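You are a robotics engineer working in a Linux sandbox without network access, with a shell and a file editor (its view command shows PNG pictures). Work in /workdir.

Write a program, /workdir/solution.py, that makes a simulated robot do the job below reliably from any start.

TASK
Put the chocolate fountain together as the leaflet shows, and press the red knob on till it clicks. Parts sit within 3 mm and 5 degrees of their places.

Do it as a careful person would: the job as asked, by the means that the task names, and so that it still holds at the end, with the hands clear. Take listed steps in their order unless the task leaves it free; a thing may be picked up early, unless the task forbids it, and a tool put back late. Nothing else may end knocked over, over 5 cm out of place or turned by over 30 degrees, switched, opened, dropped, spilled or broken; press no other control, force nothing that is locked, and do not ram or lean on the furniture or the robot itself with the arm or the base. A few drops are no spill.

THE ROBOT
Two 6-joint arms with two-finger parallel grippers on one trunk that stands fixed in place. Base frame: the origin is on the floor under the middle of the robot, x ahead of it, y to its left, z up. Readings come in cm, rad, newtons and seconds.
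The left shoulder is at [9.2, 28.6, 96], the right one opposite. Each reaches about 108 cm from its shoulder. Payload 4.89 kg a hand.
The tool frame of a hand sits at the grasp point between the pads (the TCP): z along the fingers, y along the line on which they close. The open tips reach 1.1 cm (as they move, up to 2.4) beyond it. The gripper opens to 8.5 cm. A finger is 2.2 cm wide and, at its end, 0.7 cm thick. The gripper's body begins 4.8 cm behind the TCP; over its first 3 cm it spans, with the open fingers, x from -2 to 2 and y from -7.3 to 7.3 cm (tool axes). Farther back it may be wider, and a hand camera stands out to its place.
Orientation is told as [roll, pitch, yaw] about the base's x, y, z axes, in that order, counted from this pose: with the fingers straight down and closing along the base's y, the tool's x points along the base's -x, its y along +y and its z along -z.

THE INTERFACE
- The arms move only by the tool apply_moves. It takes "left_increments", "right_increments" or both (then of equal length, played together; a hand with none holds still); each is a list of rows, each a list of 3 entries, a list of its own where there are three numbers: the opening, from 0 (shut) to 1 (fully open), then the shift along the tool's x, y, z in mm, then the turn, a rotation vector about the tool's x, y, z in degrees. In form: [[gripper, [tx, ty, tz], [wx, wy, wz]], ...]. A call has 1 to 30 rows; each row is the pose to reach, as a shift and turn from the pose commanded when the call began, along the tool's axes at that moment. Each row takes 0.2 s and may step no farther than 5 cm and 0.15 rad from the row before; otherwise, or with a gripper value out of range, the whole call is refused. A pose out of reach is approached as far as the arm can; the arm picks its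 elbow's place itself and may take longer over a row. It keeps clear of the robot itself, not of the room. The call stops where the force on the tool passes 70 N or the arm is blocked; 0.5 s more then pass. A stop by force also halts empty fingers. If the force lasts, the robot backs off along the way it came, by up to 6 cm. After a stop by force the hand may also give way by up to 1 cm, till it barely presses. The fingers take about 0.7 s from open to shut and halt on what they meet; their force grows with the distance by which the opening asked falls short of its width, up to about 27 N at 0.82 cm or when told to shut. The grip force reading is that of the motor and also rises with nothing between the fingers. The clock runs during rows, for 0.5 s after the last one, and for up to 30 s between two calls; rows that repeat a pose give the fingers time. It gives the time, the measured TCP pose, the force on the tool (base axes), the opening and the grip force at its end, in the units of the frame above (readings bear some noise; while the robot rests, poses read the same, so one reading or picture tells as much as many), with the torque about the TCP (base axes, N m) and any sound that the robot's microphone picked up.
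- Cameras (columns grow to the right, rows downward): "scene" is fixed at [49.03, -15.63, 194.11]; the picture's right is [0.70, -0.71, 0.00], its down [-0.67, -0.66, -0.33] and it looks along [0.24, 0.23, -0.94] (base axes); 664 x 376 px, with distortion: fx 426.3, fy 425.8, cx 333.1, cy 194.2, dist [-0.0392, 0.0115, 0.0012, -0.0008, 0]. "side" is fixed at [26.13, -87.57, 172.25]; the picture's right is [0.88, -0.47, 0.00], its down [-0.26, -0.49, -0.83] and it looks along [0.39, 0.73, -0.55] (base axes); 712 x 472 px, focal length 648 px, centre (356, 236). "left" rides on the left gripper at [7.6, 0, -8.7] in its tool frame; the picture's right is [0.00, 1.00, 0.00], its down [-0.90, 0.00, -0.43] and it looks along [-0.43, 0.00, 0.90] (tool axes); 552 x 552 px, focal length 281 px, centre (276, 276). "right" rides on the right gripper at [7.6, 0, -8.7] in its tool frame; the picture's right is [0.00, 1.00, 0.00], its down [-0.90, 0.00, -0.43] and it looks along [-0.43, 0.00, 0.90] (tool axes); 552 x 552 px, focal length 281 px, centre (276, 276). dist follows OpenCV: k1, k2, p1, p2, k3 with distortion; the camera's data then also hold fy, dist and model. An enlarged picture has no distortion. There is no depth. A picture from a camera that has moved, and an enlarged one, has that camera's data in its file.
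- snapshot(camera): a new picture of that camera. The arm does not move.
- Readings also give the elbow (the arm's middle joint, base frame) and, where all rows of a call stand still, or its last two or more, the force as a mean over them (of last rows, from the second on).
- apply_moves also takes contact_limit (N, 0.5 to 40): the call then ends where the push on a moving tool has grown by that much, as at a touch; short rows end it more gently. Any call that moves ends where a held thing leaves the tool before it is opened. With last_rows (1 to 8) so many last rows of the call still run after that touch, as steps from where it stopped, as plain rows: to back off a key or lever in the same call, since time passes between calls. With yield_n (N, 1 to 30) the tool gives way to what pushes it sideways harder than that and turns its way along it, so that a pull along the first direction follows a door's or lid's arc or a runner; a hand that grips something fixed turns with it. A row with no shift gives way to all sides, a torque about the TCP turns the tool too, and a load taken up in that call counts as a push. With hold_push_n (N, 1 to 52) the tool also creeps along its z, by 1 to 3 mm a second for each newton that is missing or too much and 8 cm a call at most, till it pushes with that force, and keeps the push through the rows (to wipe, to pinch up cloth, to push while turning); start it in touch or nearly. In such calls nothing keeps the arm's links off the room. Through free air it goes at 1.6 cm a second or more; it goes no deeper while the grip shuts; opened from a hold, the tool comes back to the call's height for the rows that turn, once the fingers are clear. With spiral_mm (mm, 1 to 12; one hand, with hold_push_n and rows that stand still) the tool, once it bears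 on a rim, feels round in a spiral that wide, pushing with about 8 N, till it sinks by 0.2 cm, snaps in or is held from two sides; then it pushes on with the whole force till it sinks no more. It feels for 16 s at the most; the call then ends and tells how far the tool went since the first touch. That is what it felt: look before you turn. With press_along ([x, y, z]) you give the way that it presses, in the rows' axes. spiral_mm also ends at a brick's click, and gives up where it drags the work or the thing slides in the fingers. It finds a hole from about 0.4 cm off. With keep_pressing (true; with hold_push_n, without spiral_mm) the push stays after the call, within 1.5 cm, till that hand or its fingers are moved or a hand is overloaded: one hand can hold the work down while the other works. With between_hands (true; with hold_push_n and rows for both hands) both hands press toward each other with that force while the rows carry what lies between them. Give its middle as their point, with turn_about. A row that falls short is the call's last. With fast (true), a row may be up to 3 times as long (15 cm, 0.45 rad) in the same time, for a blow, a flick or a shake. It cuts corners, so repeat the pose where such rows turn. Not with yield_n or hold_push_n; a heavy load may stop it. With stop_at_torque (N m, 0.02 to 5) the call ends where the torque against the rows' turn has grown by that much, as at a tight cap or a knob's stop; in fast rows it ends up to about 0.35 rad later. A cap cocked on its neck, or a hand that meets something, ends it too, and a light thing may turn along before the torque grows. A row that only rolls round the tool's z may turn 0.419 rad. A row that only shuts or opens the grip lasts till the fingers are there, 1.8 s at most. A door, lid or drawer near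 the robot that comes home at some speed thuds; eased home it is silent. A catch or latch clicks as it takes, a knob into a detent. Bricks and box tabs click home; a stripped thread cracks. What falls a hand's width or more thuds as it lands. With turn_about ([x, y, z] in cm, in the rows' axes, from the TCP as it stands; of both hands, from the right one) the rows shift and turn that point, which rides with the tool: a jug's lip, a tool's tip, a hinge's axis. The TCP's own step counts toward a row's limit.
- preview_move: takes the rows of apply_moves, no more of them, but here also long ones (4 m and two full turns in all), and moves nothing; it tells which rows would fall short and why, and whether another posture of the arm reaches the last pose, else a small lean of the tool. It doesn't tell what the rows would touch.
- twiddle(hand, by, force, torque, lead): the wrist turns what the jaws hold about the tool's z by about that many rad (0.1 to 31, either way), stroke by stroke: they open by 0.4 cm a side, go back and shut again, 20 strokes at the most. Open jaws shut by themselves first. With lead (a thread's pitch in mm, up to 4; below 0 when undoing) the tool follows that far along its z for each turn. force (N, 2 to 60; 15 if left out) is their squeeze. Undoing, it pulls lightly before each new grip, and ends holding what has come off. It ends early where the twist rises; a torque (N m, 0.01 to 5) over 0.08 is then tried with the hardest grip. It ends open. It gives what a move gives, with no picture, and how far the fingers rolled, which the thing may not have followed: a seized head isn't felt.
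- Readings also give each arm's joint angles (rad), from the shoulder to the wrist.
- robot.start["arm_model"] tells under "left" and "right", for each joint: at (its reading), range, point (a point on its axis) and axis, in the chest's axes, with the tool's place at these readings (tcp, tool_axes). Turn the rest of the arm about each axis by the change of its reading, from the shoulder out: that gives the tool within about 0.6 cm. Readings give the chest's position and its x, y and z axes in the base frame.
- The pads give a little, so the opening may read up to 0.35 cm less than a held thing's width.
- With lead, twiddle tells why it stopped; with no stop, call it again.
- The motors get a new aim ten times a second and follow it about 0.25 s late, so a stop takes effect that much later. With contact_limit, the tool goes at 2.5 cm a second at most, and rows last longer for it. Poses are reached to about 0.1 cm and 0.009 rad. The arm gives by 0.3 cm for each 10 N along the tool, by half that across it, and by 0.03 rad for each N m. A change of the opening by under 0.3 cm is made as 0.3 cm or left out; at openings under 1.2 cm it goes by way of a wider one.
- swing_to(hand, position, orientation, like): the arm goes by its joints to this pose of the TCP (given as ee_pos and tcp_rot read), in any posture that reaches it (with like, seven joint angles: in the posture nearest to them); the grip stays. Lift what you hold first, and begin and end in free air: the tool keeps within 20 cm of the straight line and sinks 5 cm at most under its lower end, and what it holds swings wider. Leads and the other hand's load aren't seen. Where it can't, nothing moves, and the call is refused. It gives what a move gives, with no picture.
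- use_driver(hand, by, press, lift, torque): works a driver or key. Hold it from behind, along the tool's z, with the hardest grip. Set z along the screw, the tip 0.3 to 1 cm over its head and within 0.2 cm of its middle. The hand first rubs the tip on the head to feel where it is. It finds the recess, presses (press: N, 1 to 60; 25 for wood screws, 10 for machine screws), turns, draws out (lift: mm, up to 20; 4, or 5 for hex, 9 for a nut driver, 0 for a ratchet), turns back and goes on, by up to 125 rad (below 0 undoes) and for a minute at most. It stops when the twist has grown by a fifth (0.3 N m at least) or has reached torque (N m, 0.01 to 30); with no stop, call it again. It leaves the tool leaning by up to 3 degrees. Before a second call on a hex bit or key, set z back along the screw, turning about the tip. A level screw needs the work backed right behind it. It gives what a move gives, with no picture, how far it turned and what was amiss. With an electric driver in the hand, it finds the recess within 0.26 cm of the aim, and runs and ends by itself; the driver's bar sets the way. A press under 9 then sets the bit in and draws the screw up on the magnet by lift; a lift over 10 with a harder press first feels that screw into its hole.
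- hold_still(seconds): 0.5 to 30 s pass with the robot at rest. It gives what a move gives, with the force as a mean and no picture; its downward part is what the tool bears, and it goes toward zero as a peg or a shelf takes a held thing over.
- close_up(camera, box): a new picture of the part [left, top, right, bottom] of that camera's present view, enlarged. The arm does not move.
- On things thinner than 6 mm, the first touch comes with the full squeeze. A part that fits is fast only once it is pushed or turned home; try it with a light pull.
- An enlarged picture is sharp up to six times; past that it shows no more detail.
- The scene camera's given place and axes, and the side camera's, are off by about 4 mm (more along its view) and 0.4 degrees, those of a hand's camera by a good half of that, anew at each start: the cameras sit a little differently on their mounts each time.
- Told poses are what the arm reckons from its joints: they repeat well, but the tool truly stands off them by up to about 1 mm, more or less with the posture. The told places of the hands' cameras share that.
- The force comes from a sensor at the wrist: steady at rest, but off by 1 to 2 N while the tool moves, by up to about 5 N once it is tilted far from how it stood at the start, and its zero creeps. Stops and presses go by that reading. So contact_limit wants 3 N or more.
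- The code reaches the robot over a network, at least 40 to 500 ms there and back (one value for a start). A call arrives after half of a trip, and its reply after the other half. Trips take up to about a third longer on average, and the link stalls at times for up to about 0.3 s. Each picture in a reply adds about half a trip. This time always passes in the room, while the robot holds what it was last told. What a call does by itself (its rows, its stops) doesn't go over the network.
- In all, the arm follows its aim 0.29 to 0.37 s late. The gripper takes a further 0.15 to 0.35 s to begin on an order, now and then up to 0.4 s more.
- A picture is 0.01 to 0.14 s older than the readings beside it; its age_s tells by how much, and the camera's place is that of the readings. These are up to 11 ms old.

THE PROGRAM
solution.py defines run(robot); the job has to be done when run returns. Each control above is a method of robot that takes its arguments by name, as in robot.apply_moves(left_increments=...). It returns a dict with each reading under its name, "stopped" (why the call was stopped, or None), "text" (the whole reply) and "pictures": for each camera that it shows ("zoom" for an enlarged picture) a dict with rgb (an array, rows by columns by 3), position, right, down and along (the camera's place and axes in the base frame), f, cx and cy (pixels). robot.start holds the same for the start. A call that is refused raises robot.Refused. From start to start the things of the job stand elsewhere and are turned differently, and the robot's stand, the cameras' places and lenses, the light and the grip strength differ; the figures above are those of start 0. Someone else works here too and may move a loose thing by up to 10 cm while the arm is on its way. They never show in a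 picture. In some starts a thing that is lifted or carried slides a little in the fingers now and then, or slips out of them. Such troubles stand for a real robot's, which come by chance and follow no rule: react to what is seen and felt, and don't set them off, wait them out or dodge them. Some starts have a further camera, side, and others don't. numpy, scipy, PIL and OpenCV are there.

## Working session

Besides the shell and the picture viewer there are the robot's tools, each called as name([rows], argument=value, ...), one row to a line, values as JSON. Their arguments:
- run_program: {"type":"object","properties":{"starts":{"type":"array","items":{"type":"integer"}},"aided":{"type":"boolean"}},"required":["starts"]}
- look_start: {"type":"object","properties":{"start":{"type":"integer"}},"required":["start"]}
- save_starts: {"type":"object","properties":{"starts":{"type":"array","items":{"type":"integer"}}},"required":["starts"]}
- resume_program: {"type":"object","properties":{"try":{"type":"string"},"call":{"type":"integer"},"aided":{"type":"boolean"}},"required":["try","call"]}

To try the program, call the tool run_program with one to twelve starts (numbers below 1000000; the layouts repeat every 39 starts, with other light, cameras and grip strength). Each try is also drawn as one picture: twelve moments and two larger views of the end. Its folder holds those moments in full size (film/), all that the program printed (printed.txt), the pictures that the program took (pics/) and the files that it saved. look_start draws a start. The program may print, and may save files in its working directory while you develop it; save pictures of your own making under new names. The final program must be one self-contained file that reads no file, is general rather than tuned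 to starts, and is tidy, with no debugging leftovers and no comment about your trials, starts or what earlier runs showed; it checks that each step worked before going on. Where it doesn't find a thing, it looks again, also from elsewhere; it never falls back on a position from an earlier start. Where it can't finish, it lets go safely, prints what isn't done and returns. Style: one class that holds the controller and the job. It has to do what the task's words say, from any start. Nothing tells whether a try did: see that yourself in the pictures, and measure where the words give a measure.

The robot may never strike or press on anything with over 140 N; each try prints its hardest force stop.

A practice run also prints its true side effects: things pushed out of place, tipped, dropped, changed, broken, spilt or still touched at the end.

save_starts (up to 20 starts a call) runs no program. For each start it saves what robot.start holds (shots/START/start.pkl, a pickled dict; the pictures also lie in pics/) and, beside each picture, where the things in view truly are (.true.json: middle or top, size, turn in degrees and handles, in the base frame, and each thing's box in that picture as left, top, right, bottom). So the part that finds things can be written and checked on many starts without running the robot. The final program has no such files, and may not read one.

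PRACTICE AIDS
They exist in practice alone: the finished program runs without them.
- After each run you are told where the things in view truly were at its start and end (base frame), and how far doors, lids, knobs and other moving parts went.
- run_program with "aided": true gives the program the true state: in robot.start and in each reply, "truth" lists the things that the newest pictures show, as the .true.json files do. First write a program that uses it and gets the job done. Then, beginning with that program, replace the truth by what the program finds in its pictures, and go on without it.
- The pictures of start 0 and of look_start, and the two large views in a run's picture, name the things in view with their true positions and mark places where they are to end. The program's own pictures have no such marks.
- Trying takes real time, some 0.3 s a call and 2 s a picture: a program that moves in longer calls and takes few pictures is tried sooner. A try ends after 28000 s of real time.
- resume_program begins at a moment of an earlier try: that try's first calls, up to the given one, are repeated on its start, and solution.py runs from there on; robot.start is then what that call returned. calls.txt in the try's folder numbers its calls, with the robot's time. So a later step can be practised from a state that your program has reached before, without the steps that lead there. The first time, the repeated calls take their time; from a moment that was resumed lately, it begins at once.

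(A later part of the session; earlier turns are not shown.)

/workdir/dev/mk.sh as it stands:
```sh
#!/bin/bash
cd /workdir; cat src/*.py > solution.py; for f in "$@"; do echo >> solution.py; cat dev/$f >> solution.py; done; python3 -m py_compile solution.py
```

```bash
cd /workdir && sed -n 1,300p src/f_job.py
```

```text
    def tour(self, centre):
        """Take the empty hands in turn to where they overlook the worktop; yields the hand and what it faces."""
        empty = [hand for hand in HANDS if hand not in self.held]
        for hand in empty:
            self.opening[hand] = FULL_OPENING
            for along in (32, 11) + (-11, -32) * (len(empty) == 1):
                point = centre + np.array([-3, side_of(hand) * along, 0])
                if self.go_and_face(hand, point, 0, 0, 46):
                    yield hand, point
            self.park(hand)

    def survey(self):
        """Find the board, the fountain and the loose parts: with the fixed camera, else with those of the hands."""
        for hand in HANDS:
            self.park(hand)
        ahead = np.array([70, 0, BOARD_HEIGHT])
        if self.board is None:
            self.board = (find_board([self.look("scene", ahead, 200)])
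                          or find_board([self.look(hand, point, 40) for hand, point in self.tour(ahead)]))
        if self.board is None:
            raise Setback("the board isn't to be seen")
        standing = self.fitted if len(self.fitted) > 1 else []
        loose = [name for name in PARTS if name not in standing + [name for name, _ in self.held.values()]]
        views = [self.look("scene", to_world(self.board, np.array([-2, y, 0])), 23, loose) for y in (-28, 0, 28)]
        if standing:
            self.follow_fountain(views)
        self.poses = {name: pose for name, pose in self.poses.items() if name not in loose}
        likely = share_out({name: find_part(name, views, self.board, True) for name in loose})
        for name, (score, pose) in likely.items():
            if score > SHAPES[name]["sure"] and not self.doubts[name]:
                self.poses[name] = pose
        wanted = [name for name in loose
                  if name not in self.poses and (not self.seek(name, "scene", views) or self.doubts[name] > 2)]
        for hand, point in self.tour(self.board[0]) if wanted else ():
            views = [self.look(hand, point, 24)]
            wanted = [name for name in wanted if not self.seek(name, hand, views)]
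            if not wanted:
                break

    def seek(self, name, camera, views):
        """Enlarge the places where a part may rest in any way; returns whether it is at one of them."""
        for view in views:
            view["others"] = self.known_parts([name, "peg"])
        best = (None, 0.0)
        for upright, count in ((True, 2), (False, 4))[:1 + (name != "base")]:
            spots = []
            for _, pose in find_part(name, views, self.board, upright) if best[1] < SHAPES[name]["usual"] else ():
                spot = middle(name, pose)
                if len(spots) == count or best[1] >= SHAPES[name]["usual"]:
                    break
                if all(np.linalg.norm(spot - other) > 2.5 for other in spots):
                    spots.append(spot)
                    view = self.look_at(camera, name, pose, 2)
                    pose, matched = self.any_way(name, pose, view, 1.5)
                    found = grounded(name, pose, view, self.board), conviction(name, pose, matched, view)
                    best = max(best, found, key=lambda item: item[1])
        if best[1] > SHAPES[name]["least"]:
            self.poses[name] = best[0]
        return best[1] > SHAPES[name]["least"]

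    def follow_fountain(self, views):
        """Find the basin on the fountain, in case that has been moved."""
        pose = self.poses["basin"]
        view = min(views, key=lambda view: np.abs(project(view, pose[0]) / view["rgb"].shape[1::-1] - 0.5).max())
        view["others"] = [(name, self.poses[name]) for name in self.fitted if name != "basin"]
        score, found = match_far("basin", pose, view, 12, 0.15)
        if score > 0.15 and np.linalg.norm(found[0] - pose[0]) > 1.2:
            self.shift_fountain(found[0] - pose[0])
        for view in views:
            view["others"] = [(name, self.poses[name]) for name in self.fitted]

    def shift_fountain(self, offset):
        for name in self.fitted:
            self.poses[name] = shifted(self.poses[name], offset)

    def calibrate(self, hand):
        """Learn how the hand's camera truly sits, from five views of one wide part."""
        side = side_of(hand)
        wide = [name for name in ("basin", "large tier", "medium tier", "base") if name in self.poses]
        name = max((name for name in wide if lean(self.poses[name]) < 45),
                   key=lambda name: (name not in self.fitted, -self.doubts[name], lean(self.poses[name]) < 3,
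                                     side * self.poses[name][0][1] + SHAPES[name]["radius"]))
        self.opening[hand] = FULL_OPENING
        surveyed = pose = self.poses[name]
        sightings = []
        for yaw, tilt, aside in ((0, -5, -5), (-70, -10, 5), (0, -27, 5), (70, 10, -5), (110, 45, 5)):
            if self.go_and_face(hand, middle(name, pose), side * yaw, tilt, 22, aside):
                view = self.look_at(hand, name, pose, 3)
                found, matched = locate(name, [pose], view, 3, 1, 0.1)
                if matched < 0.65 and (not sightings or lean(pose) > 3):
                    found, matched = self.any_way(name, pose, view, 3)
                if matched > 0.65:
                    sightings.append((view, found))
                    pose = found
                elif not sightings:
                    break
        if len(sightings) < 3:
            self.doubts[name] += 1
            raise Setback("the %s isn't where it was" % name)
        error, pose, spread = solve_mount(name, sightings)
        if spread > 0.15:
            raise Setback("the views of the %s don't agree" % name)
        offset = (pose[0] - surveyed[0]) * (1, 1, 0)
        if not self.calibrated and np.linalg.norm(offset) < 1.8:
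            self.board = shifted(self.board, offset)
            self.lenses["scene"]["pose"] = shifted(self.lenses["scene"]["pose"], offset)
            self.poses = {other: shifted(place, offset) for other, place in self.poses.items()}
        if name not in self.fitted:
            self.poses[name] = pose
        self.mount[hand] = chain(self.mount[hand], error)
        self.calibrated.add(hand)

    def any_way(self, name, pose, view, reach):
        """Fit a part that rests near a pose, in whatever way it stands or lies."""
        trials = [trial for upright in (True, False) for trial in ways_to_rest(name, middle(name, pose), self.board, upright)]
        return locate(name, [pose] + trials, view, reach, 0.25, 0.12)

    def any_swing(self, hand, view):
        """Fit the part in a hand, however it has swung between the pads."""
        name, (foot, axes) = self.held[hand][0], self.load(hand)
        pads = to_world(self.tool[hand], (tip_reach(self.gap(hand)) - PAD) * UP)
        angles = itertools.product((0, -12, 12, -24, 24)[:5 if self.pinched(hand) else 1], np.arange(-42, 43, 3.5), [0])
        swings = [turn(self.tool[hand][1] @ np.radians(angle)) for angle in angles]
        return locate(name, [(pads + one @ (foot - pads), one @ axes) for one in swings], view, 1.2, 1.2, 0.06)

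    def examine(self, hand, name, reach):
        """Look closely at a part that is to be taken; returns whether it is as it was thought to be."""
        pose, giver = self.place(name), self.holder(name)
        view = self.look_at(hand, name, pose, reach)
        found, matched = locate(name, spun(name, pose) if reach > 1 else [pose], view, reach, 0.25,
                                0.04 if lean(pose) < 3 else 0.1)
        if matched < SHAPES[name]["usual"] and reach > 1:
            other = self.any_swing(giver, view) if giver else self.any_way(name, pose, view, reach)
            found, matched = clearly_better((found, matched), other)
        if matched < SHAPES[name]["least"]:
            self.doubts[name] += 1
            raise Setback("the %s isn't where it was" % name)
        if giver:
            self.hold(giver, name, found)
        else:
            self.poses[name] = found
        return alike(name, found, pose, 1.2)

    def check_grip(self, hand):
        """See how the part sits in the fingers; returns whether that is as it was, without a slide or a swing."""
        name, pose = self.held[hand][0], self.load(hand)
        view = self.look_at(hand, name, pose, 0.7)
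        found, matched = locate(name, [pose], view, 0.5, 0.5, 0.05)
        if matched < SHAPES[name]["usual"]:
            found, matched = clearly_better((found, matched), self.any_swing(hand, view))
        if matched < SHAPES[name]["least"]:
            raise Setback("the %s isn't in the fingers as it should be" % name)
        self.hold(hand, name, found)
        return alike(name, found, pose, 0.8)

    def check_fountain(self, hand, name):
        """See where the fountain's axis is and move its model there; returns whether that is about where it was."""
        sight = STEPS[name]["sight"]
        pose = (self.poses[sight][0], np.eye(3))
        found, matched = locate(sight, [pose], self.look_at(hand, sight, pose, 2), 2, 0.3, 0.003)
        if matched < SHAPES[sight]["least"]:
            self.doubts[sight] += 1
            raise Setback("the fountain isn't where it was")
        self.shift_fountain(found[0] - pose[0])
        return np.linalg.norm(found[0] - pose[0]) < 1.0

    def check_pin(self, hand):
        """The auger has some play in the tower: aim at its own head."""
        name, pose = "auger's head", (self.on_axis(HEAD_HEIGHT), np.eye(3))
        view = self.look(hand, middle(name, pose), 2, ["auger"])
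        found, matched = locate(name, [pose], view, 0.3, 0.15, 0.003)
        tip = to_world(found, SHAPES[name]["height"] * UP)
        offset = onto_level(view, project(view, tip), pose[0][2] + SHAPES[name]["height"]) - pose[0]
        if matched > SHAPES[name]["least"] and np.linalg.norm(offset[:2]) < 0.35:
            self.shift_fountain(offset * (1, 1, 0))

    def check_seated(self, hand, name):
        """Look for a part at its seat, and count it as fitted if it is right home; returns whether it is there."""
        home = (self.seat(name), np.eye(3))
        pose, matched = locate(name, spun(name, home), self.look_at(hand, name, home, 1.5), 0.5, 0.3, 0.02)
        if matched < SHAPES[name]["least"]:
            return False
        self.poses[name] = pose
        if alike(name, pose, home, 0.45) and (name != "knob" or self.clicked):
            self.poses[name] = home
            self.fitted.append(name)
        return True

    def check_perched(self, hand, name, guesses):
        """Look for a part anywhere on the fountain; returns whether this view bears out what an earlier one showed."""
        view, enough = self.look(hand, self.on_axis(13), 13, [name]), SHAPES[name]["usual"] - 0.05
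        for guess in guesses:
            pose, matched = locate(name, [guess], self.look_at(hand, name, guess, 2), 1.5, 1.5, 0.12)
            if conviction(name, pose, matched, view) > enough:
                self.poses[name] = pose
                return True
        rough = [match_far(name, pose, view, 4, 0.17) for pose in ways_to_perch(name, self.poses["base"])]
        trials = [pose for _, pose in sorted(rough, key=lambda item: -item[0])[:36]]
        pose, matched = locate(name, trials, view, 0.5, 1, 0.12)
        if conviction(name, pose, matched, view) > enough - 0.1:
            guesses.append(pose)
        return False

    def inspect_fountain(self, name):
        """Look from several sides for a part on the fountain; returns whether it is there."""
        point, guesses = self.on_axis(13), []
        for hand in sorted(self.calibrated, key=lambda hand: np.linalg.norm(self.tool[hand][0] - point)):
            self.park(other_hand(hand))
            for yaw in (0, 50 * side_of(hand), -50 * side_of(hand), -100 * side_of(hand)):
                if self.go_and_face(hand, point, yaw, -5, 28) and (
                        self.check_seated(hand, name) or self.check_perched(hand, name, guesses)):
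                    return True
        return False

    # ------------------------------------------------------------ planning

    def on_axis(self, height):
        """A point on the fountain's axis."""
        return self.poses["base"][0] + height * UP

    def seat(self, name):
        """Where the part's foot is when it is home."""
        return self.on_axis(STEPS[name]["seat"])

    def merit(self, hand, poses, opening, skip):
        """How good a row of tool poses is, by room and by the joints' distance from their limits."""
        room, ease, limits = 2.5, 0.5, self.arms[hand]["limits"]
        for pose in poses:
            floor, nearest = self.clearances(hand, pose, opening, skip)
            if floor < 0.1 or nearest < 0.2:
                return -np.inf
            joints = joints_for(self.arms[hand], pose)
            room, ease = min(room, nearest), min(ease, *(joints - limits[:, 0]), *(limits[:, 1] - joints))
        return room + 4 * ease

    def whim(self):
        """A little chance in the choice of a way, so that a step isn't tried the same way after a setback."""
        return self.dice.uniform(0, 0.4 * min(self.setbacks, 3))

    def ways_to_fit(self, hand, name, grip):
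        """The yaws at which the hand can bring a part home in this grip: (merit, yaw), the best first."""
        step, ways = STEPS[name], []
        for yaw in range(-180, 180, 15):
            poses = [carrying(grip, self.on_axis(height), yaw)
                     for height in np.linspace(step["seat"], step["clear"] + 2.5, 5)]
            merit = self.merit(hand, poses + [backed_off(poses[0], 6)], step["width"] + 1.2, [name, other_hand(hand)])
            if merit > -np.inf:
                ways.append((merit - 0.1 * abs(joints_for(self.arms[hand], poses[0])[-1]) + self.whim(), yaw))
        return sorted(ways, reverse=True)

    def prospect(self, hand, name, tilt):
        """How well the hand could bring a part home in a grip at this tilt; poor if it would have to set it down."""
        fits = self.ways_to_fit(hand, name, inverse(grip_pose(name, (np.zeros(3), np.eye(3)), 0, tilt)))
        return fits[0][0] if fits else -10

    def grips(self, hand, name):
        """Yields possible grips: their merit, their width, and tool poses from the deepest to the shallowest."""
        step, pose = STEPS[name], self.place(name)
        if name in PINCHES and lean(pose) > 100 and not self.holder(name):
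            merit = self.prospect(other_hand(hand), name, step["tilts"][0])
            for yaw, side in itertools.product(range(0, 360, 15), (1, -1)):
                yield merit, PINCH_WIDTH, [pinch_pose(name, pose, yaw, side)]
            return
        lying = lean(pose) > 45 and name not in PINCHES
        for rank, tilt in enumerate(SIDE_TILTS[::-1 if name == "knob" else 1] if lying else step["tilts"]):
            merit = self.prospect(hand, name, tilt) - 0.3 * rank
            for yaw in range(-180, 180, 10 if lying else 15):
                grasps = [grip_pose(name, pose, yaw, tilt, 0.25 * k) for k in range(4 if lean(pose) > 3 else 1)]
                yield merit - 4 * abs(grasps[0][1][2, 1]), step["width"], grasps

    def ways_to_grip(self, name):
        """The grips in which a part can be taken as it is: (merit, hand, the tool's pose, width), the best first."""
        ways = []
        for hand in [hand for hand in HANDS if hand not in self.held]:
            for bonus, width, grasps in self.grips(hand, name):
                opening = min(width + 2.0, FULL_OPENING)
                for rank, grasp in enumerate(grasps):
                    poses = [grasp, backed_off(grasp, 3), backed_off(grasp, 7), shifted(grasp, 3.5 * UP)]
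                    merit = min(self.merit(hand, poses, opening, [name]), self.merit(hand, poses[:1], width, [name]))
                    if merit > -np.inf and self.clearances(hand, grasp, opening)[1] > -0.1:
                        merit += bonus - 0.5 * rank + 0.5 * (hand in self.calibrated) + self.whim()
                        ways.append((merit, hand, grasp, width))
                        break
        return sorted(ways, key=lambda way: -way[0])

    def ways_to_offer(self, hand):
        """Tool poses that turn the top of a pinched part to the other hand, over the board; the best first."""
        (name, grip), taker, ways = self.held[hand], other_hand(hand), []
        tilt = max(STEPS[name]["tilts"][:2])
        dip = np.radians(PINCHES[name][2] - tilt) / 2
        pinch = unit(inverse(grip)[0] * (1, 1, 0))
        for x, y, z, heading in itertools.product((-8, 2), range(-30, 31, 10), (14, 22, 30), np.radians([0, 30, 60, -30])):
            axis = ring(np.cos(dip), np.sin(dip), side_of(taker) * np.pi / 2 + heading * side_of(taker))
            axes = Rotation.align_vectors([axis, unit(UP - axis * axis[2])], [UP, pinch])[0].as_matrix()
            part = (to_world(self.board, np.array([x, y, z])), axes)
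            offer = chain(part, inverse(grip))
            grasp = min((grip_pose(name, part, yaw, tilt) for yaw in range(0, 360, 15)), key=lambda pose: pose[1][2, 2])
            if self.clearance(hand, offer) > 3:
                merit = self.merit(hand, [offer], 2.5, [name]) + self.merit(taker, [grasp, backed_off(grasp, 7)], 8, [name])
                ways.append((merit - 0.05 * z - 0.01 * np.linalg.norm(offer[0] - self.tool[hand][0]) + self.whim(), offer))
```

```bash
cd /workdir && sed -n 301,600p src/f_job.py
```

```text
        return [offer for merit, offer in sorted(ways, key=lambda way: -way[0]) if merit > -np.inf]

    def lookout(self, hand, name, over):
        """A pose near the one over the seat, and turned like it, from which the camera sees the fountain best."""
        sight, best = STEPS[name]["sight"], (-np.inf, over)
        for x, y in itertools.product((0, -4, 4, -8, 8, -12, 12), repeat=2):
            pose = shifted(over, np.array([x, y, 0]))
            if self.clearance(hand, pose) > 1.8:
                view = dict(self.lenses[hand], pose=chain(pose, self.mount[hand]),
                            spheres=placed(pose, hand_spheres(round(self.gap(hand), 1))),
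                            others=[(part, self.poses[part]) for part in self.fitted if part != sight]
                            + [(name, chain(pose, self.held[hand][1]))])
                points, _, weights = edge_points(sight, self.poses[sight], view, 100)
                steepness = unit(view["pose"][0] - middle(sight, self.poses[sight]))[2]
                seen = np.all([unobstructed(view, points + ring(0.4, 0, angle)) for angle in (0, 2.1, 4.2)], 0)
                merit = weights[seen].sum() / weights.sum() + 0.4 * steepness
                best = max(best, (merit - 0.015 * np.hypot(x, y), pose), key=lambda item: item[0])
        return best[1]

    # ------------------------------------------------------------ taking and fitting

    def approach(self, name):
        """Bring an open hand near a part and see it from there; returns the hand, its grip's pose and its width."""
        self.place("base")
        for _ in range(5):
            pose = self.place(name)
            for _, hand, grasp, width in self.ways_to_grip(name)[:8]:
                if not self.held:
                    self.park(other_hand(hand))
                self.opening[hand] = min(width + 2.0, FULL_OPENING)
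                if self.route(hand, backed_off(grasp, 7)):
                    break
            else:
                self.doubts[name] += 1
                raise Setback("there is no way to grip the %s" % name)
            if hand not in self.calibrated:
                self.calibrate(hand)
                continue
            self.travel(hand, backed_off(grasp, 7))
            if self.examine(hand, name, 2.5):
                return hand, going_along(grasp, pose, self.place(name)), width
        raise Setback("the %s doesn't keep still" % name)

    def close_on(self, name):
        """Shut a hand on a part; returns that hand."""
        hand, grasp, width = self.approach(name)
        pose = self.place(name)
        if self.creep(hand, grasp, 0.5, 5):
            raise Setback("the hand met something at the %s" % name)
        self.examine(hand, name, 0.6)
        self.settle(hand, going_along(grasp, pose, self.place(name)), 0.08)
        self.set_opening(hand, 0)
        if not -0.5 < self.gap(hand) - width < 0.3:
            raise Setback("the grip on the %s reads %.1f cm" % (name, self.gap(hand)))
        self.hold(hand, name, self.place(name))
        self.grip_gap[hand] = self.gap(hand)
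        return hand

    def take(self, name):
        """Pick a part up; returns the hand that holds it."""
        hand = self.close_on(name)
        pose = self.poses.pop(name)
        if name == "auger" and lean(pose) < 10:
            self.poses.setdefault("peg", pose)
        self.taken_with = self.tool[hand][1]
        self.draw_off(hand)
        return hand

    def turn_over(self, giver):
        """Pass a pinched part to the other hand, which takes it by its top; returns that hand."""
        name = self.held[giver][0]
        offer = next((pose for pose in self.ways_to_offer(giver)[:8] if self.route(giver, pose)), None)
        if offer is None:
            raise Setback("there is no room to turn the %s over" % name)
        self.travel(giver, offer)
        taker = self.close_on(name)
        del self.held[giver]
        self.set_opening(giver, 2.5)
        self.glide(giver, shifted(self.tool[giver], -7 * self.tool[giver][1][:, 2]), 1.5)
        self.park(giver)
        return taker

    def draw_off(self, hand):
        """Lift the part in the hand off the board, or right off the fountain if it is threaded on that."""
        name, pose = self.held[hand][0], self.load(hand)
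        rise = max(self.board[0][2] + 3.5 - placed(pose, part_spheres(name))[:, 2].min(), 2)
        if self.off_axis(name, pose) < 4:
            rise = self.on_axis(STEPS[name]["clear"] + 2.5)[2] - pose[0][2]
        if rise > 0.5 and self.creep(hand, shifted(self.tool[hand], rise * UP), 0.5, 15):
            raise Setback("the %s doesn't come free" % name)

    def off_axis(self, name, pose):
        """How far a part's middle is from the fountain's axis."""
        return np.linalg.norm((middle(name, pose) - self.seat(name))[:2]) if "base" in self.poses else np.inf

    def aim(self, hand, yaw, height):
        """The tool's pose with the part in it upright on the fountain's axis."""
        return carrying(self.held[hand][1], self.on_axis(height), yaw)

    def above(self, hand, height):
        """How far the foot of the part in the hand is over a height on the fountain."""
        return (self.load(hand)[0] - self.on_axis(height))[2]

    def lower(self, hand, height, step, limit):
        """Let the part straight down till its foot is at a height; returns whether it met something."""
        fall = self.above(hand, height)
        return fall > 0.05 and self.creep(hand, shifted(self.tool[hand], -fall * UP), step, limit)

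    def line_up(self, hand, name):
        """Carry the part to over the fountain's axis; returns the tool's yaw there."""
        height = STEPS[name]["clear"] + 2.5
        for _ in range(4):
            for _, yaw in self.ways_to_fit(hand, name, self.held[hand][1])[:6]:
                lookout = self.lookout(hand, name, self.aim(hand, yaw, height))
                if self.route(hand, lookout):
                    break
            else:
                self.set_down(hand)
                raise Setback("the %s can't be fitted in that grip" % name)
            self.travel(hand, lookout)
            if all([self.check_grip(hand), self.check_fountain(hand, name)]):
                if name == "knob":
                    self.check_pin(hand)
                self.travel(hand, self.aim(hand, yaw, height))
                return yaw
        raise Setback("the %s and the fountain don't keep still" % name)

    def enter(self, hand, yaw, gate):
        """Line the part up just over a close fit and ease it in; if it catches, feel round for the way in."""
        name = self.held[hand][0]
        inside = max(gate - 0.55, STEPS[name]["seat"] + 0.25)
        tries = [(0, 0), (3, 0), (5, 0)]
        if name == "knob":
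            tries[1:] = [(0, ring(0.22, 0, angle)) for angle in np.radians([0, 180, 60, 240, 120, 300])]
        for spiral, aside in tries:
            bore = to_world(self.held[hand][1], STEPS[name]["bore"] * UP)
            self.settle(hand, shifted(self.aim(hand, yaw, gate + 0.4), aside), 0.035, bore)
            if not self.lower(hand, inside, 0.1, 5):
                return
            if spiral:
                self.follow(hand, [self.tool[hand]] * 3, hold_push_n=8, spiral_mm=spiral,
                            press_along=(self.tool[hand][1].T @ -UP).tolist())
                if self.above(hand, inside) < 0:
                    self.shift_fountain((self.load(hand)[0] - self.seat(name)) * (1, 1, 0))
                    return
            self.glide(hand, shifted(self.tool[hand], (0.2 - self.above(hand, gate + 0.4)) * UP), 0.5)
        raise Setback("the %s catches on an edge" % name)

    def fit(self, hand, name):
        """Bring the part in the hand home and let go of it."""
        step = STEPS[name]
        yaw = self.line_up(hand, name)
        for gate in step["gates"]:
            if self.creep(hand, self.aim(hand, yaw, gate + 0.45), 0.5, 5):
                raise Setback("the %s met something on its way down" % name)
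            if gate == step["gates"][0] and not self.check_grip(hand):
                raise Setback("the %s has shifted in the fingers" % name)
            self.enter(hand, yaw, gate)
        if not self.lower(hand, step["seat"] + 0.35, 0.3, 5):
            self.lower(hand, step["seat"] - 0.4, 0.08, 4)
        if name == "knob":
            self.press(hand)
        self.let_go(hand)
        if not self.check_seated(hand, name) or name not in self.fitted:
            raise Setback("the %s isn't seen in its place" % name)

    def press(self, hand):
        """Push down, a little harder each time, till the knob clicks; then take the push off again."""
        rest, sunk = self.push(hand), 0
        while not self.clicked and self.push(hand) < rest + 28 and sunk < 10:
            self.follow(hand, [shifted(self.tool[hand], -fall * UP) for fall in (0.1, 0.2, 0.2)])
            sunk += 1
        while self.push(hand) > rest + 1 and sunk > 0:
            self.follow(hand, [shifted(self.tool[hand], 0.2 * UP)] * 2)
            sunk -= 1
        if not self.clicked:
            raise Setback("the knob didn't click")

    def let_go(self, hand):
        """Open the fingers a little and draw the hand back."""
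        width = self.gap(hand)
        if hand in self.held:
            self.poses[self.held[hand][0]], width = self.load(hand), self.grip_gap[hand] + 0.1
            del self.held[hand]
        self.set_opening(hand, width + 1.2)
        self.glide(hand, backed_off(self.tool[hand], 6), 1.5)

    def set_down(self, hand):
        """Put the part in the hand on a free spot of the board: upright, or else tilted as it was taken."""
        name, grip = self.held[hand]
        spots = [to_world(self.board, np.array([x, y, 0])) for x in range(-9, 10, 3) for y in range(-33, 34, 3)]
        spots.sort(key=lambda spot: np.linalg.norm(spot - self.rest_pose(hand, 10)[0]))
        for axes, spot, yaw in itertools.product((carrying(grip, UP, 0)[1], self.taken_with), spots, range(0, 360, 45)):
            axes = turn(np.radians(yaw) * UP) @ axes
            hanging = chain((np.zeros(3), axes), grip)
            lowest = placed(hanging, part_spheres(name))[:, 2].min()
            down = (spot - lowest * UP - middle(name, hanging) * (1, 1, 0), axes)
            if (self.clearances(hand, down)[1] > 3.5 and self.merit(hand, [down, backed_off(down, 6)], None, [name]) > 0
                    and self.route(hand, shifted(down, 3 * UP))):
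                self.travel(hand, shifted(down, 3 * UP))
                self.creep(hand, shifted(down, -UP), 0.15, 4)
                self.let_go(hand)
                return
        raise Setback("there is no room to set the %s down" % name)

    # ------------------------------------------------------------ the job

    def get_clear(self):
        """After a setback, draw the hands away from what they are at."""
        self.note(self.robot.hold_still(seconds=1.5))
        for hand in sorted(HANDS, key=lambda hand: hand in self.held):
            if hand not in self.held:
                if self.clearance(hand, self.tool[hand]) < 1.5:
                    self.let_go(hand)
            elif self.lost(hand) or self.clicked:
                self.doubts[self.held[hand][0]] += 1
                self.let_go(hand)
            else:
                self.draw_off(hand)

    def empty_hands(self):
        for hand in list(self.held):
            self.set_down(hand)

    def recover(self, name):
        """Get clear, and look afresh where the part and everything else is."""
        self.get_clear()
        if self.setbacks % 3 == 0:
            self.empty_hands()
        let_go_there = name in self.poses and self.off_axis(name, self.poses[name]) < 2
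        if not (let_go_there and self.inspect_fountain(name)):
            self.survey()
            if name not in self.poses and not self.held and "base" in self.poses:
                self.inspect_fountain(name)

    def do_step(self, name):
        """Fit one part, with a fresh try after each setback; returns whether it is home."""
        self.setbacks = 0
        while name not in self.fitted and self.setbacks < TRIES:
            try:
                if self.setbacks:
                    self.recover(name)
                elif name not in self.poses:
                    self.survey()
                if name not in self.fitted:
                    hand = self.holder(name) or self.take(name)
                    self.fit(self.turn_over(hand) if self.pinched(hand) else hand, name)
            except (Setback, self.robot.Refused) as trouble:
                self.setbacks += 1
                print("Setback with the %s: %s" % (name, trouble))
        return name in self.fitted

    def stand_down(self):
        """Leave nothing in the hands, and take them out of the way."""
        for action in [self.get_clear, self.empty_hands] + [functools.partial(self.park, hand) for hand in HANDS]:
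            try:
                action()
            except (Setback, self.robot.Refused) as trouble:
                print("While standing down: %s" % trouble)

    def build(self):
        """Do the leaflet's steps in their order, and tell how far that went."""
        done = all(self.do_step(name) for name in STEPS)
        self.stand_down()
        if done:
            print("The fountain is assembled and its knob has clicked.")
        else:
            print("Not done. Still to be fitted: %s." % ", ".join(name for name in STEPS if name not in self.fitted))


def run(robot):
    FountainBuilder(robot).build()
```

```bash
cd /workdir && cat dev/w.py dev/x3.py dev/PLAN dev/t4.py dev/sum.sh dev/lib.py dev/k1.py; ls runs
```

```text
# ---- development wrapper
import pickle, os, sys, time, traceback, glob
np.set_printoptions(precision=2, suppress=True, linewidth=200)
NAMES={'fountain base':'base','chocolate basin':'basin','white auger':'auger','fountain tower':'tower','red auger knob':'knob'}
def overlay(view,items,label=''):
    im=view['rgb'][:,:,::-1].copy()
    for name,pose in items:
        P,T,w=edge_points(name,pose,view,420); k=unobstructed(view,P)
        if k.sum()<3: continue
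        uv,N=picture_normals(view,P[k],T[k]); o,d=nearest_edges(view,uv,N,2.5)
        for u,oo,dd in zip(uv,o,d): cv2.circle(im,tuple(int(v) for v in np.round(u*8)),8,(0,255,0) if abs(oo)<1.2 and dd>.25 else (255,0,255),-1,cv2.LINE_AA,3)
    cv2.putText(im,label,(3,16),0,.55,(0,0,0),3); cv2.putText(im,label,(3,16),0,.55,(0,255,255),1)
    return im
import builtins
def yt(pose):
    yaw=np.arctan2(-pose[1][0,1],pose[1][1,1]); z=turn(-yaw*UP)@pose[1][:,2]
    return round(np.degrees(yaw)),round(np.degrees(np.arctan2(-z[0],-z[2]))),round(np.degrees(np.arcsin(pose[1][2,1])))
LOG=open('log.txt','w',buffering=1)
def print(*a,**k):
    builtins.print(*a,file=LOG)
class Spy:
    def __init__(s,robot):
        s.r=robot; s.n=0; s.truth={}; s.Refused=robot.Refused; s.start=robot.start; s.b=None; s.t=0; s.see(robot.start); s.states={}
    def see(s,rep):
        for t in rep.get('truth') or []:
            if 'size' in t and t['name']!='lid':
                n=NAMES.get(t['name'],t['name']); o=s.truth.get(n); s.truth[n]=t
                if o and s.b and n not in [x[0] for x in s.b.held.values()] and (np.linalg.norm(np.subtract(o['centre'],t['centre']))>.45 or abs(o['tilt']-t['tilt'])>8):
                    print(f'** [{s.n}] truth moved',n,o['centre'],o['tilt'],'->',t['centre'],t['tilt'])
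    def __getattr__(s,k):
        f=getattr(s.r,k)
        def g(*a,**kw):
            s.n+=1; rep=f(*a,**kw); s.see(rep); s.t=rep.get('time_s',s.t)
            if k=='apply_moves' or k=='hold_still':
                h='left' if 'left_increments' in kw else 'right'
                extra=[l for l in rep['text'].splitlines() if any(w in l.lower() for w in ('heard','spiral','sank','felt'))]
                if rep['stopped'] or extra or any(x in kw for x in ('contact_limit','hold_push_n')):
                    rows=kw.get(h+'_increments',[[0,[0,0,0]]])
                    print(f"   [{s.n}] {h} n{len(rows)} d{np.linalg.norm(rows[-1][1]):.1f} pos",np.array(rep[h+'_ee_pos']),'F',np.array(rep[h+'_wrist_force']),'gap',rep[h+'_finger_gap'],(rep['stopped'] or '')[:60],extra or '')
            return rep
        return g
SPY=None; CNT=[0]
_fit=fit_pose; LAST=[]
def fit_pose(name,pose,view,slack,reach=0.2):
    out=_fit(name,pose,view,slack,reach); LAST[:]=[max(LAST+[(name,out,view)],key=lambda l:l[1][1]*min(l[1][2]/.3,1))]; return out
def tr(name,pose):
    t=SPY.truth.get(name)
    return '' if t is None else f"err {middle(name,pose)-t['centre']} ttilt {t['tilt']}"
def keep(tag):
    if not LAST: return ''
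    name,(pose,m,s),view=max(LAST,key=lambda l:l[1][1]); LAST.clear(); CNT[0]+=1
    os.makedirs('ov',exist_ok=True)
    cv2.imwrite(f'ov/{CNT[0]:03d}.jpg',overlay(view,[(name,pose)],f'{CNT[0]} {tag} {name} {m:.2f}'))
    if os.path.exists('/workdir/dev/KEEP'): pickle.dump((name,pose,{k:v for k,v in view.items() if k not in('gx','gy','maps')}),open(f'ov/{CNT[0]:03d}.pkl','wb'))
    return f"#{CNT[0]} {name} m{m:.2f} s{s:.2f} foot {pose[0]} lean {lean(pose):.1f} {tr(name,pose)}"
def wrap(meth,after=None,before=None):
    if not hasattr(FountainBuilder,meth): return
    f=getattr(FountainBuilder,meth)
    def g(self,*a,**k):
        if before: before(self,*a,**k)
        try: out=f(self,*a,**k)
        except Setback as e:
            if not getattr(e,'told',0): print(f'!! [{SPY.n}] Setback in {meth}:',e,keep('fail')); e.told=1
            raise
        if after: after(self,out,*a,**k)
        return out
    setattr(FountainBuilder,meth,g)
def snap(self,tag):
    st={k:v for k,v in self.__dict__.items() if k!='robot'}
    st['reading']={k:v for k,v in st['reading'].items() if k not in('pictures','truth')}
    st['lenses']={c:{**l,'gx':None,'gy':None,'maps':{},'rgb':np.zeros(l['rgb'].shape[:2]+(0,))} for c,l in st['lenses'].items()}
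    pickle.dump((st,SPY.n),open(f'state_{SPY.n:03d}.pkl','wb'))
    print(f'== [{SPY.n}] t{SPY.t:.0f}',tag)
_loc=locate
def locate(name,trials,view,*a):
    LAST.clear(); o=_loc(name,trials,view,*a); who=sys._getframe(1).f_code.co_name
    who='seated' if who=='<genexpr>' else who
    print(f'  {who}({len(trials)})',keep(who)); return o
wrap('check_grip')
wrap('settle',lambda s,o,h,g,t,p=np.zeros(3):print(f'  settle {SPY.n-s._n}',to_world(g,p)-to_world(s.tool[h],p),1000*turn_vector(g[1]@s.tool[h][1].T)),lambda s,*a,**k:setattr(s,'_n',SPY.n))
wrap('survey',lambda s,o,*a,**k:print('  survey',s.board[0],' '.join(f"{n[:3]} {(middle(n,p)-SPY.truth[n]['centre']).round(1) if n in SPY.truth else p[0].round(1)}"+(f' L{lean(p):.0f}' if lean(p)>3 else '') for n,p in s.poses.items() if n not in s.fitted[1:] and n!='peg')))
wrap('calibrate',lambda s,o,h:print('  mount',h,s.mount[h][0],s.mount[h][1][:,2]*10))
wrap("ways_to_grip",lambda s,o,*a,**k:print("  ways",len(o),[(round(float(w[0]),1),w[1],yt(w[2]),w[3]) for w in o[:2]]))
wrap('take',None,lambda s,n,*a,**k:snap(s,'take '+n))
wrap('fit',None,lambda s,h,n,*a,**k:snap(s,f'fit {n} {h}'))
for m in ('travel','follow','examine','enter','check_fountain','glide','line_up','approach','press','draw_off','close_on'): wrap(m)
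wrap('turn_over',None,lambda s,h:snap(s,'turn_over'))
wrap('set_down',None,lambda s,h:print('  set_down'))
wrap('recover',None,lambda s,*a,**k:snap(s,'recover'))
_sm=solve_mount
def solve_mount(*a):
    o=_sm(*a); print('  solve_mount spread %.3f'%o[2],o[1][0],tr(a[0],o[1])); return o
def run(robot):
    global SPY
    SPY=Spy(robot); t0=time.process_time()
    if robot.start['time_s']>0:
        st,n=pickle.load(open(open('/workdir/dev/RESUME').read().strip(),'rb'))
        b=FountainBuilder.__new__(FountainBuilder); b.grip_gap={h:3 for h in HANDS}; b.__dict__.update(st); b.robot=SPY; SPY.n=n; b.note(robot.start)
    else: b=FountainBuilder(SPY)
    SPY.b=b
    try: (EXPERIMENT(b) if 'EXPERIMENT' in globals() else b.build())
    except Exception: traceback.print_exc(file=LOG); builtins.print('CRASH')
    import resource; print('end',len(b.fitted),b.clicked,SPY.n,'t',SPY.t,'cpu %.0f'%(time.process_time()-t0),'MB',resource.getrusage(0).ru_maxrss//1024)
# recovery experiment: parts are toppled, flipped or dropped on purpose
PLAN=dict(eval(open('/workdir/dev/PLAN').read()).get(int(os.getcwd().split('start')[-1].split('_')[0]) if 'start' in os.getcwd() else -1,{}))
TRIES=5
_line_up=FountainBuilder.line_up
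def line_up(self,hand,name):
    mode=PLAN.pop(name,None)
    if mode is None: return _line_up(self,hand,name)
    print('XX',name,mode); grip=self.held[hand][1]; w=min(STEPS[name]['width']+2,8.5)
    if isinstance(mode,str):
        tilt={'auger':15,'tower':15,'knob':60}.get(name,-72); here=self.tool[hand][0]; ok=False
        spots=sorted((to_world(self.board,np.array([x,y,0])) for x in range(-6,7,3) for y in range(-30,31,3)),key=lambda s:np.linalg.norm(s-here))
        for room in (7,5,3,1.5):
            for s,yaw in itertools.product(spots,np.random.default_rng(int(here[0]*10)).permutation(range(0,360,30))):
                ax=tool_axes(yaw,tilt); P=chain((np.zeros(3),ax),grip); low=min(placed(P,part_spheres(name))[:,2].min(),min(z-r for x,y,z,r in placed((np.zeros(3),ax),hand_spheres(round(w,1)))))
                g=(s-middle(name,P)*(1,1,0)+(0.8-low)*UP,ax)
                if self.room(np.array([[*s[:2],s[2]+2,SHAPES[name]['span']]]))[1]>room-2 and self.clearances(hand,g)[1]>min(room,3) and self.clearance(hand,g)>.3 and self.clearance(hand,backed_off(g,6))>.3 and self.route(hand,shifted(g,3*UP)): ok=True; break
            if ok: break
        if not ok: print('XX no place'); return _line_up(self,hand,name)
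        self.travel(hand,shifted(g,3*UP)); self.glide(hand,g); keep=self.held.pop(hand); self.set_opening(hand,w); self.glide(hand,backed_off(g,6))
    else:
        h=STEPS[name]['clear']+2.5; yaw=self.ways_to_fit(hand,name,grip)[0][1]
        path=subdivided(self.tool[hand],self.route(hand,self.lookout(hand,name,self.aim(hand,yaw,h)))+[self.aim(hand,yaw,h)],4.6,.14)
        d=np.array([np.linalg.norm((chain(p,grip)[0]-self.seat(name))[:2]) for p in path]); k=int(np.argmax(d<mode)) if (d<mode).any() else len(d)-1
        print('XX let go at',d[k].round(1),chain(path[k],grip)[0],'axis',self.seat(name))
        if k>5: self.follow(hand,path[:k-4]); path=path[k-4:]; k=4
        here=self.tool[hand]; path=subdivided(here,path[:k+2],4.7,.145); keep=self.held.pop(hand)
        self.note(self.robot.apply_moves(**{hand+'_increments':[[w/8.5*(i>=len(path)-3),(10*to_local(here,p)).tolist(),np.degrees(turn_vector(here[1].T@a)).tolist()] for i,(p,a) in enumerate(path)]}))
    self.held[hand]=keep; self.set_opening(hand,0); raise Setback('dropped')
FountainBuilder.line_up=line_up
{1:{'tower':'topple','crown cup':'flip'},
 2:{'auger':'topple','knob':'topple'},
 4:{'large tier':'flip','small tier':'flip'},
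 5:{'medium tier':9,'crown cup':7,'knob':6},
 11:{'tower':14,'small tier':6},
 16:{'auger':12,'large tier':7}}
exec(open('/workdir/dev/lib.py').read())
from PIL import Image
import resource
def pic(f):
    j=json.load(open(f[:-4]+'.json')); j['rgb']=np.array(Image.open(f).convert('RGB')); return j
d=sys.argv[1]; s=int(d.split('start')[1])%39
fs=sorted(_g.glob(d+'/pics/*zoom.png'))[:4]
print({k:v for k,v in pic(fs[0]).items() if k!='rgb'}.keys())
T={NAMES.get(t['name'],t['name']):t for t in json.load(open(f'shots/{s}/pics/000_scene.true.json'))['things'] if 'size' in t}; T.setdefault('knob',{'centre':np.array([55.9,33.1,91])})
V=[make_view(pic(f)) for f in fs]; b=find_board(V[:1]); V=V[1:]
t=time.time()
L=share_out({n:find_part(n,V,b,True) for n in PARTS}); print('%.0fs'%(time.time()-t))
sure={n:p for n,(q,p) in L.items() if q>SHAPES[n]['sure']}
print({n:(round(float(q),2),round(float(np.linalg.norm(middle(n,p)-T[n]['centre'])),1)) for n,(q,p) in L.items()})
for n in PARTS:
    if n in sure: continue
    for v in V: v['others']=list(sure.items())
    t=time.time(); O=sorted(find_part(n,V,b,True)+find_part(n,V,b,False),key=lambda o:-o[0])
    print(n,'%.0fs'%(time.time()-t),[(round(float(q),2),round(float(np.linalg.norm(middle(n,p)-T[n]['centre'])),1),round(lean(p))) for q,p in O[:12]])
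print(resource.getrusage(0).ru_maxrss//1024,'MB')
#!/bin/bash
# summary of the logs of a run number
for d in /workdir/runs/$1_start*; do echo "#### $(basename $d)"; grep -E '^(!!|\*\*|end|XX|Trace|[A-Za-z]*Error|.*Refused)' $d/log.txt | cut -c1-${2:-170}; done
import glob as _g
exec(''.join(open(f).read() for f in sorted(_g.glob('/workdir/src/*.py'))))
import pickle,json,sys,time,os
sys.path.insert(0,'/workdir/dev')
from mont import mont
np.set_printoptions(precision=3,suppress=True,linewidth=170)
NAMES={'fountain base':'base','chocolate basin':'basin','white auger':'auger','fountain tower':'tower','red auger knob':'knob','shaft':'base'}
def overlay(view,items,label=''):
    im=view['rgb'][:,:,::-1].copy()
    for name,pose in items:
        P,T,w=edge_points(name,pose,view,420); k=unobstructed(view,P)
        if k.sum()<3: continue
        uv,N=picture_normals(view,P[k],T[k]); o,d=nearest_edges(view,uv,N,2.5)
        for u,oo,dd in zip(uv,o,d): cv2.circle(im,tuple(int(v) for v in np.round(u*8)),8,(0,255,0) if abs(oo)<1.2 and dd>.25 else (255,0,255),-1,cv2.LINE_AA,3)
    cv2.putText(im,label,(3,16),0,.55,(0,0,0),3); cv2.putText(im,label,(3,16),0,.55,(0,255,255),1)
    return im
def load_state(f):
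    st,n=pickle.load(open(f,'rb')); b=FountainBuilder.__new__(FountainBuilder); b.grip_gap={h:3 for h in HANDS}; b.__dict__.update(st); b.robot=None; return b
def yt(pose):
    yaw=np.arctan2(-pose[1][0,1],pose[1][1,1]); z=turn(-yaw*UP)@pose[1][:,2]
    return round(np.degrees(yaw)),round(np.degrees(np.arctan2(-z[0],-z[2])))
exec(open('/workdir/dev/lib.py').read()); exec(open('/workdir/dev/ds.py').read())
ims=[]
for f in sys.argv[2:]:
    name,pose,v=load(dict(f=f'runs/{f}.pkl')); raw=v['rgb'][:,:,::-1].copy(); ov=overlay(v,[(name,pose)]); w=int(sys.argv[1])
    ims.append(np.vstack([cv2.resize(i,(w,w)) for i in (raw,ov)]))
cv2.imwrite('/tmp/k.png',np.hstack(ims))
002_start0
003_start16
004_start19
005_start19
006_start16
007_start16
008_start10
008_start11
008_start12
008_start14
008_start2
008_start3
008_start5
008_start6
009_start0
010_start0
011_start0
012_start0
013_start0
013_start15
014_start0
015_start1
015_start12
015_start13
015_start14
015_start2
015_start3
015_start6
015_start9
016_start0
016_start12
016_start14
016_start3
016_start4
016_start5
016_start7
017_start1
017_start10
017_start14
017_start2
017_start6
017_start8
017_start9
018_start11
018_start13
018_start15
018_start16
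018_start17
018_start18
018_start19
019_start1
019_start11
019_start16
019_start2
019_start4
019_start5
```

```bash
cd /workdir && mkdir -p /tmp/keep && cp -r src /workdir/dev/src_ctx5_start 2>/dev/null; (for d in 017_start1 017_start14 017_start6; do echo "## $d"; timeout 280 python3 dev/t4.py runs/$d | tail -n +2; done > /tmp/a1.txt 2>&1 &) ; for d in 018_start11 018_start15 018_start19; do echo "## $d"; timeout 280 python3 dev/t4.py runs/$d | tail -n +2; done; sleep 20; cat /tmp/a1.txt
```

```text
## 018_start11
20s
{'base': (0.45, 0.5), 'basin': (0.62, 1.1), 'auger': (0.46, 1.0), 'tower': (0.47, 1.1), 'large tier': (0.55, 0.8), 'medium tier': (0.52, 0.8), 'small tier': (0.54, 0.9), 'crown cup': (0.58, 0.7), 'knob': (0.6, 1.2)}
245 MB
## 018_start15
23s
{'base': (0.48, 1.2), 'basin': (0.63, 1.3), 'auger': (0.47, 1.3), 'tower': (0.54, 1.2), 'large tier': (0.58, 1.5), 'medium tier': (0.65, 1.3), 'small tier': (0.57, 1.4), 'crown cup': (0.69, 1.3), 'knob': (0.58, 1.3)}
245 MB
## 018_start19
27s
{'base': (0.51, 0.2), 'basin': (0.64, 0.2), 'auger': (0.4, 0.2), 'tower': (0.46, 0.2), 'large tier': (0.58, 0.3), 'medium tier': (0.62, 0.3), 'small tier': (0.56, 0.2), 'crown cup': (0.64, 0.3), 'knob': (0.64, 0.3)}
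253 MB
## 017_start1
20s
{'base': (0.43, 0.7), 'basin': (0.69, 1.0), 'auger': (0.48, 1.1), 'tower': (0.52, 0.9), 'large tier': (0.53, 1.3), 'medium tier': (0.55, 1.0), 'small tier': (0.55, 1.2), 'crown cup': (0.56, 1.1), 'knob': (0.54, 0.8)}
245 MB
## 017_start14
```

```bash
cd /workdir && cat /tmp/a1.txt; dev/mk.sh && wc solution.py
```

```text
## 017_start1
20s
{'base': (0.43, 0.7), 'basin': (0.69, 1.0), 'auger': (0.48, 1.1), 'tower': (0.52, 0.9), 'large tier': (0.53, 1.3), 'medium tier': (0.55, 1.0), 'small tier': (0.55, 1.2), 'crown cup': (0.56, 1.1), 'knob': (0.54, 0.8)}
245 MB
## 017_start14
 1744 11354 91736 solution.py
```

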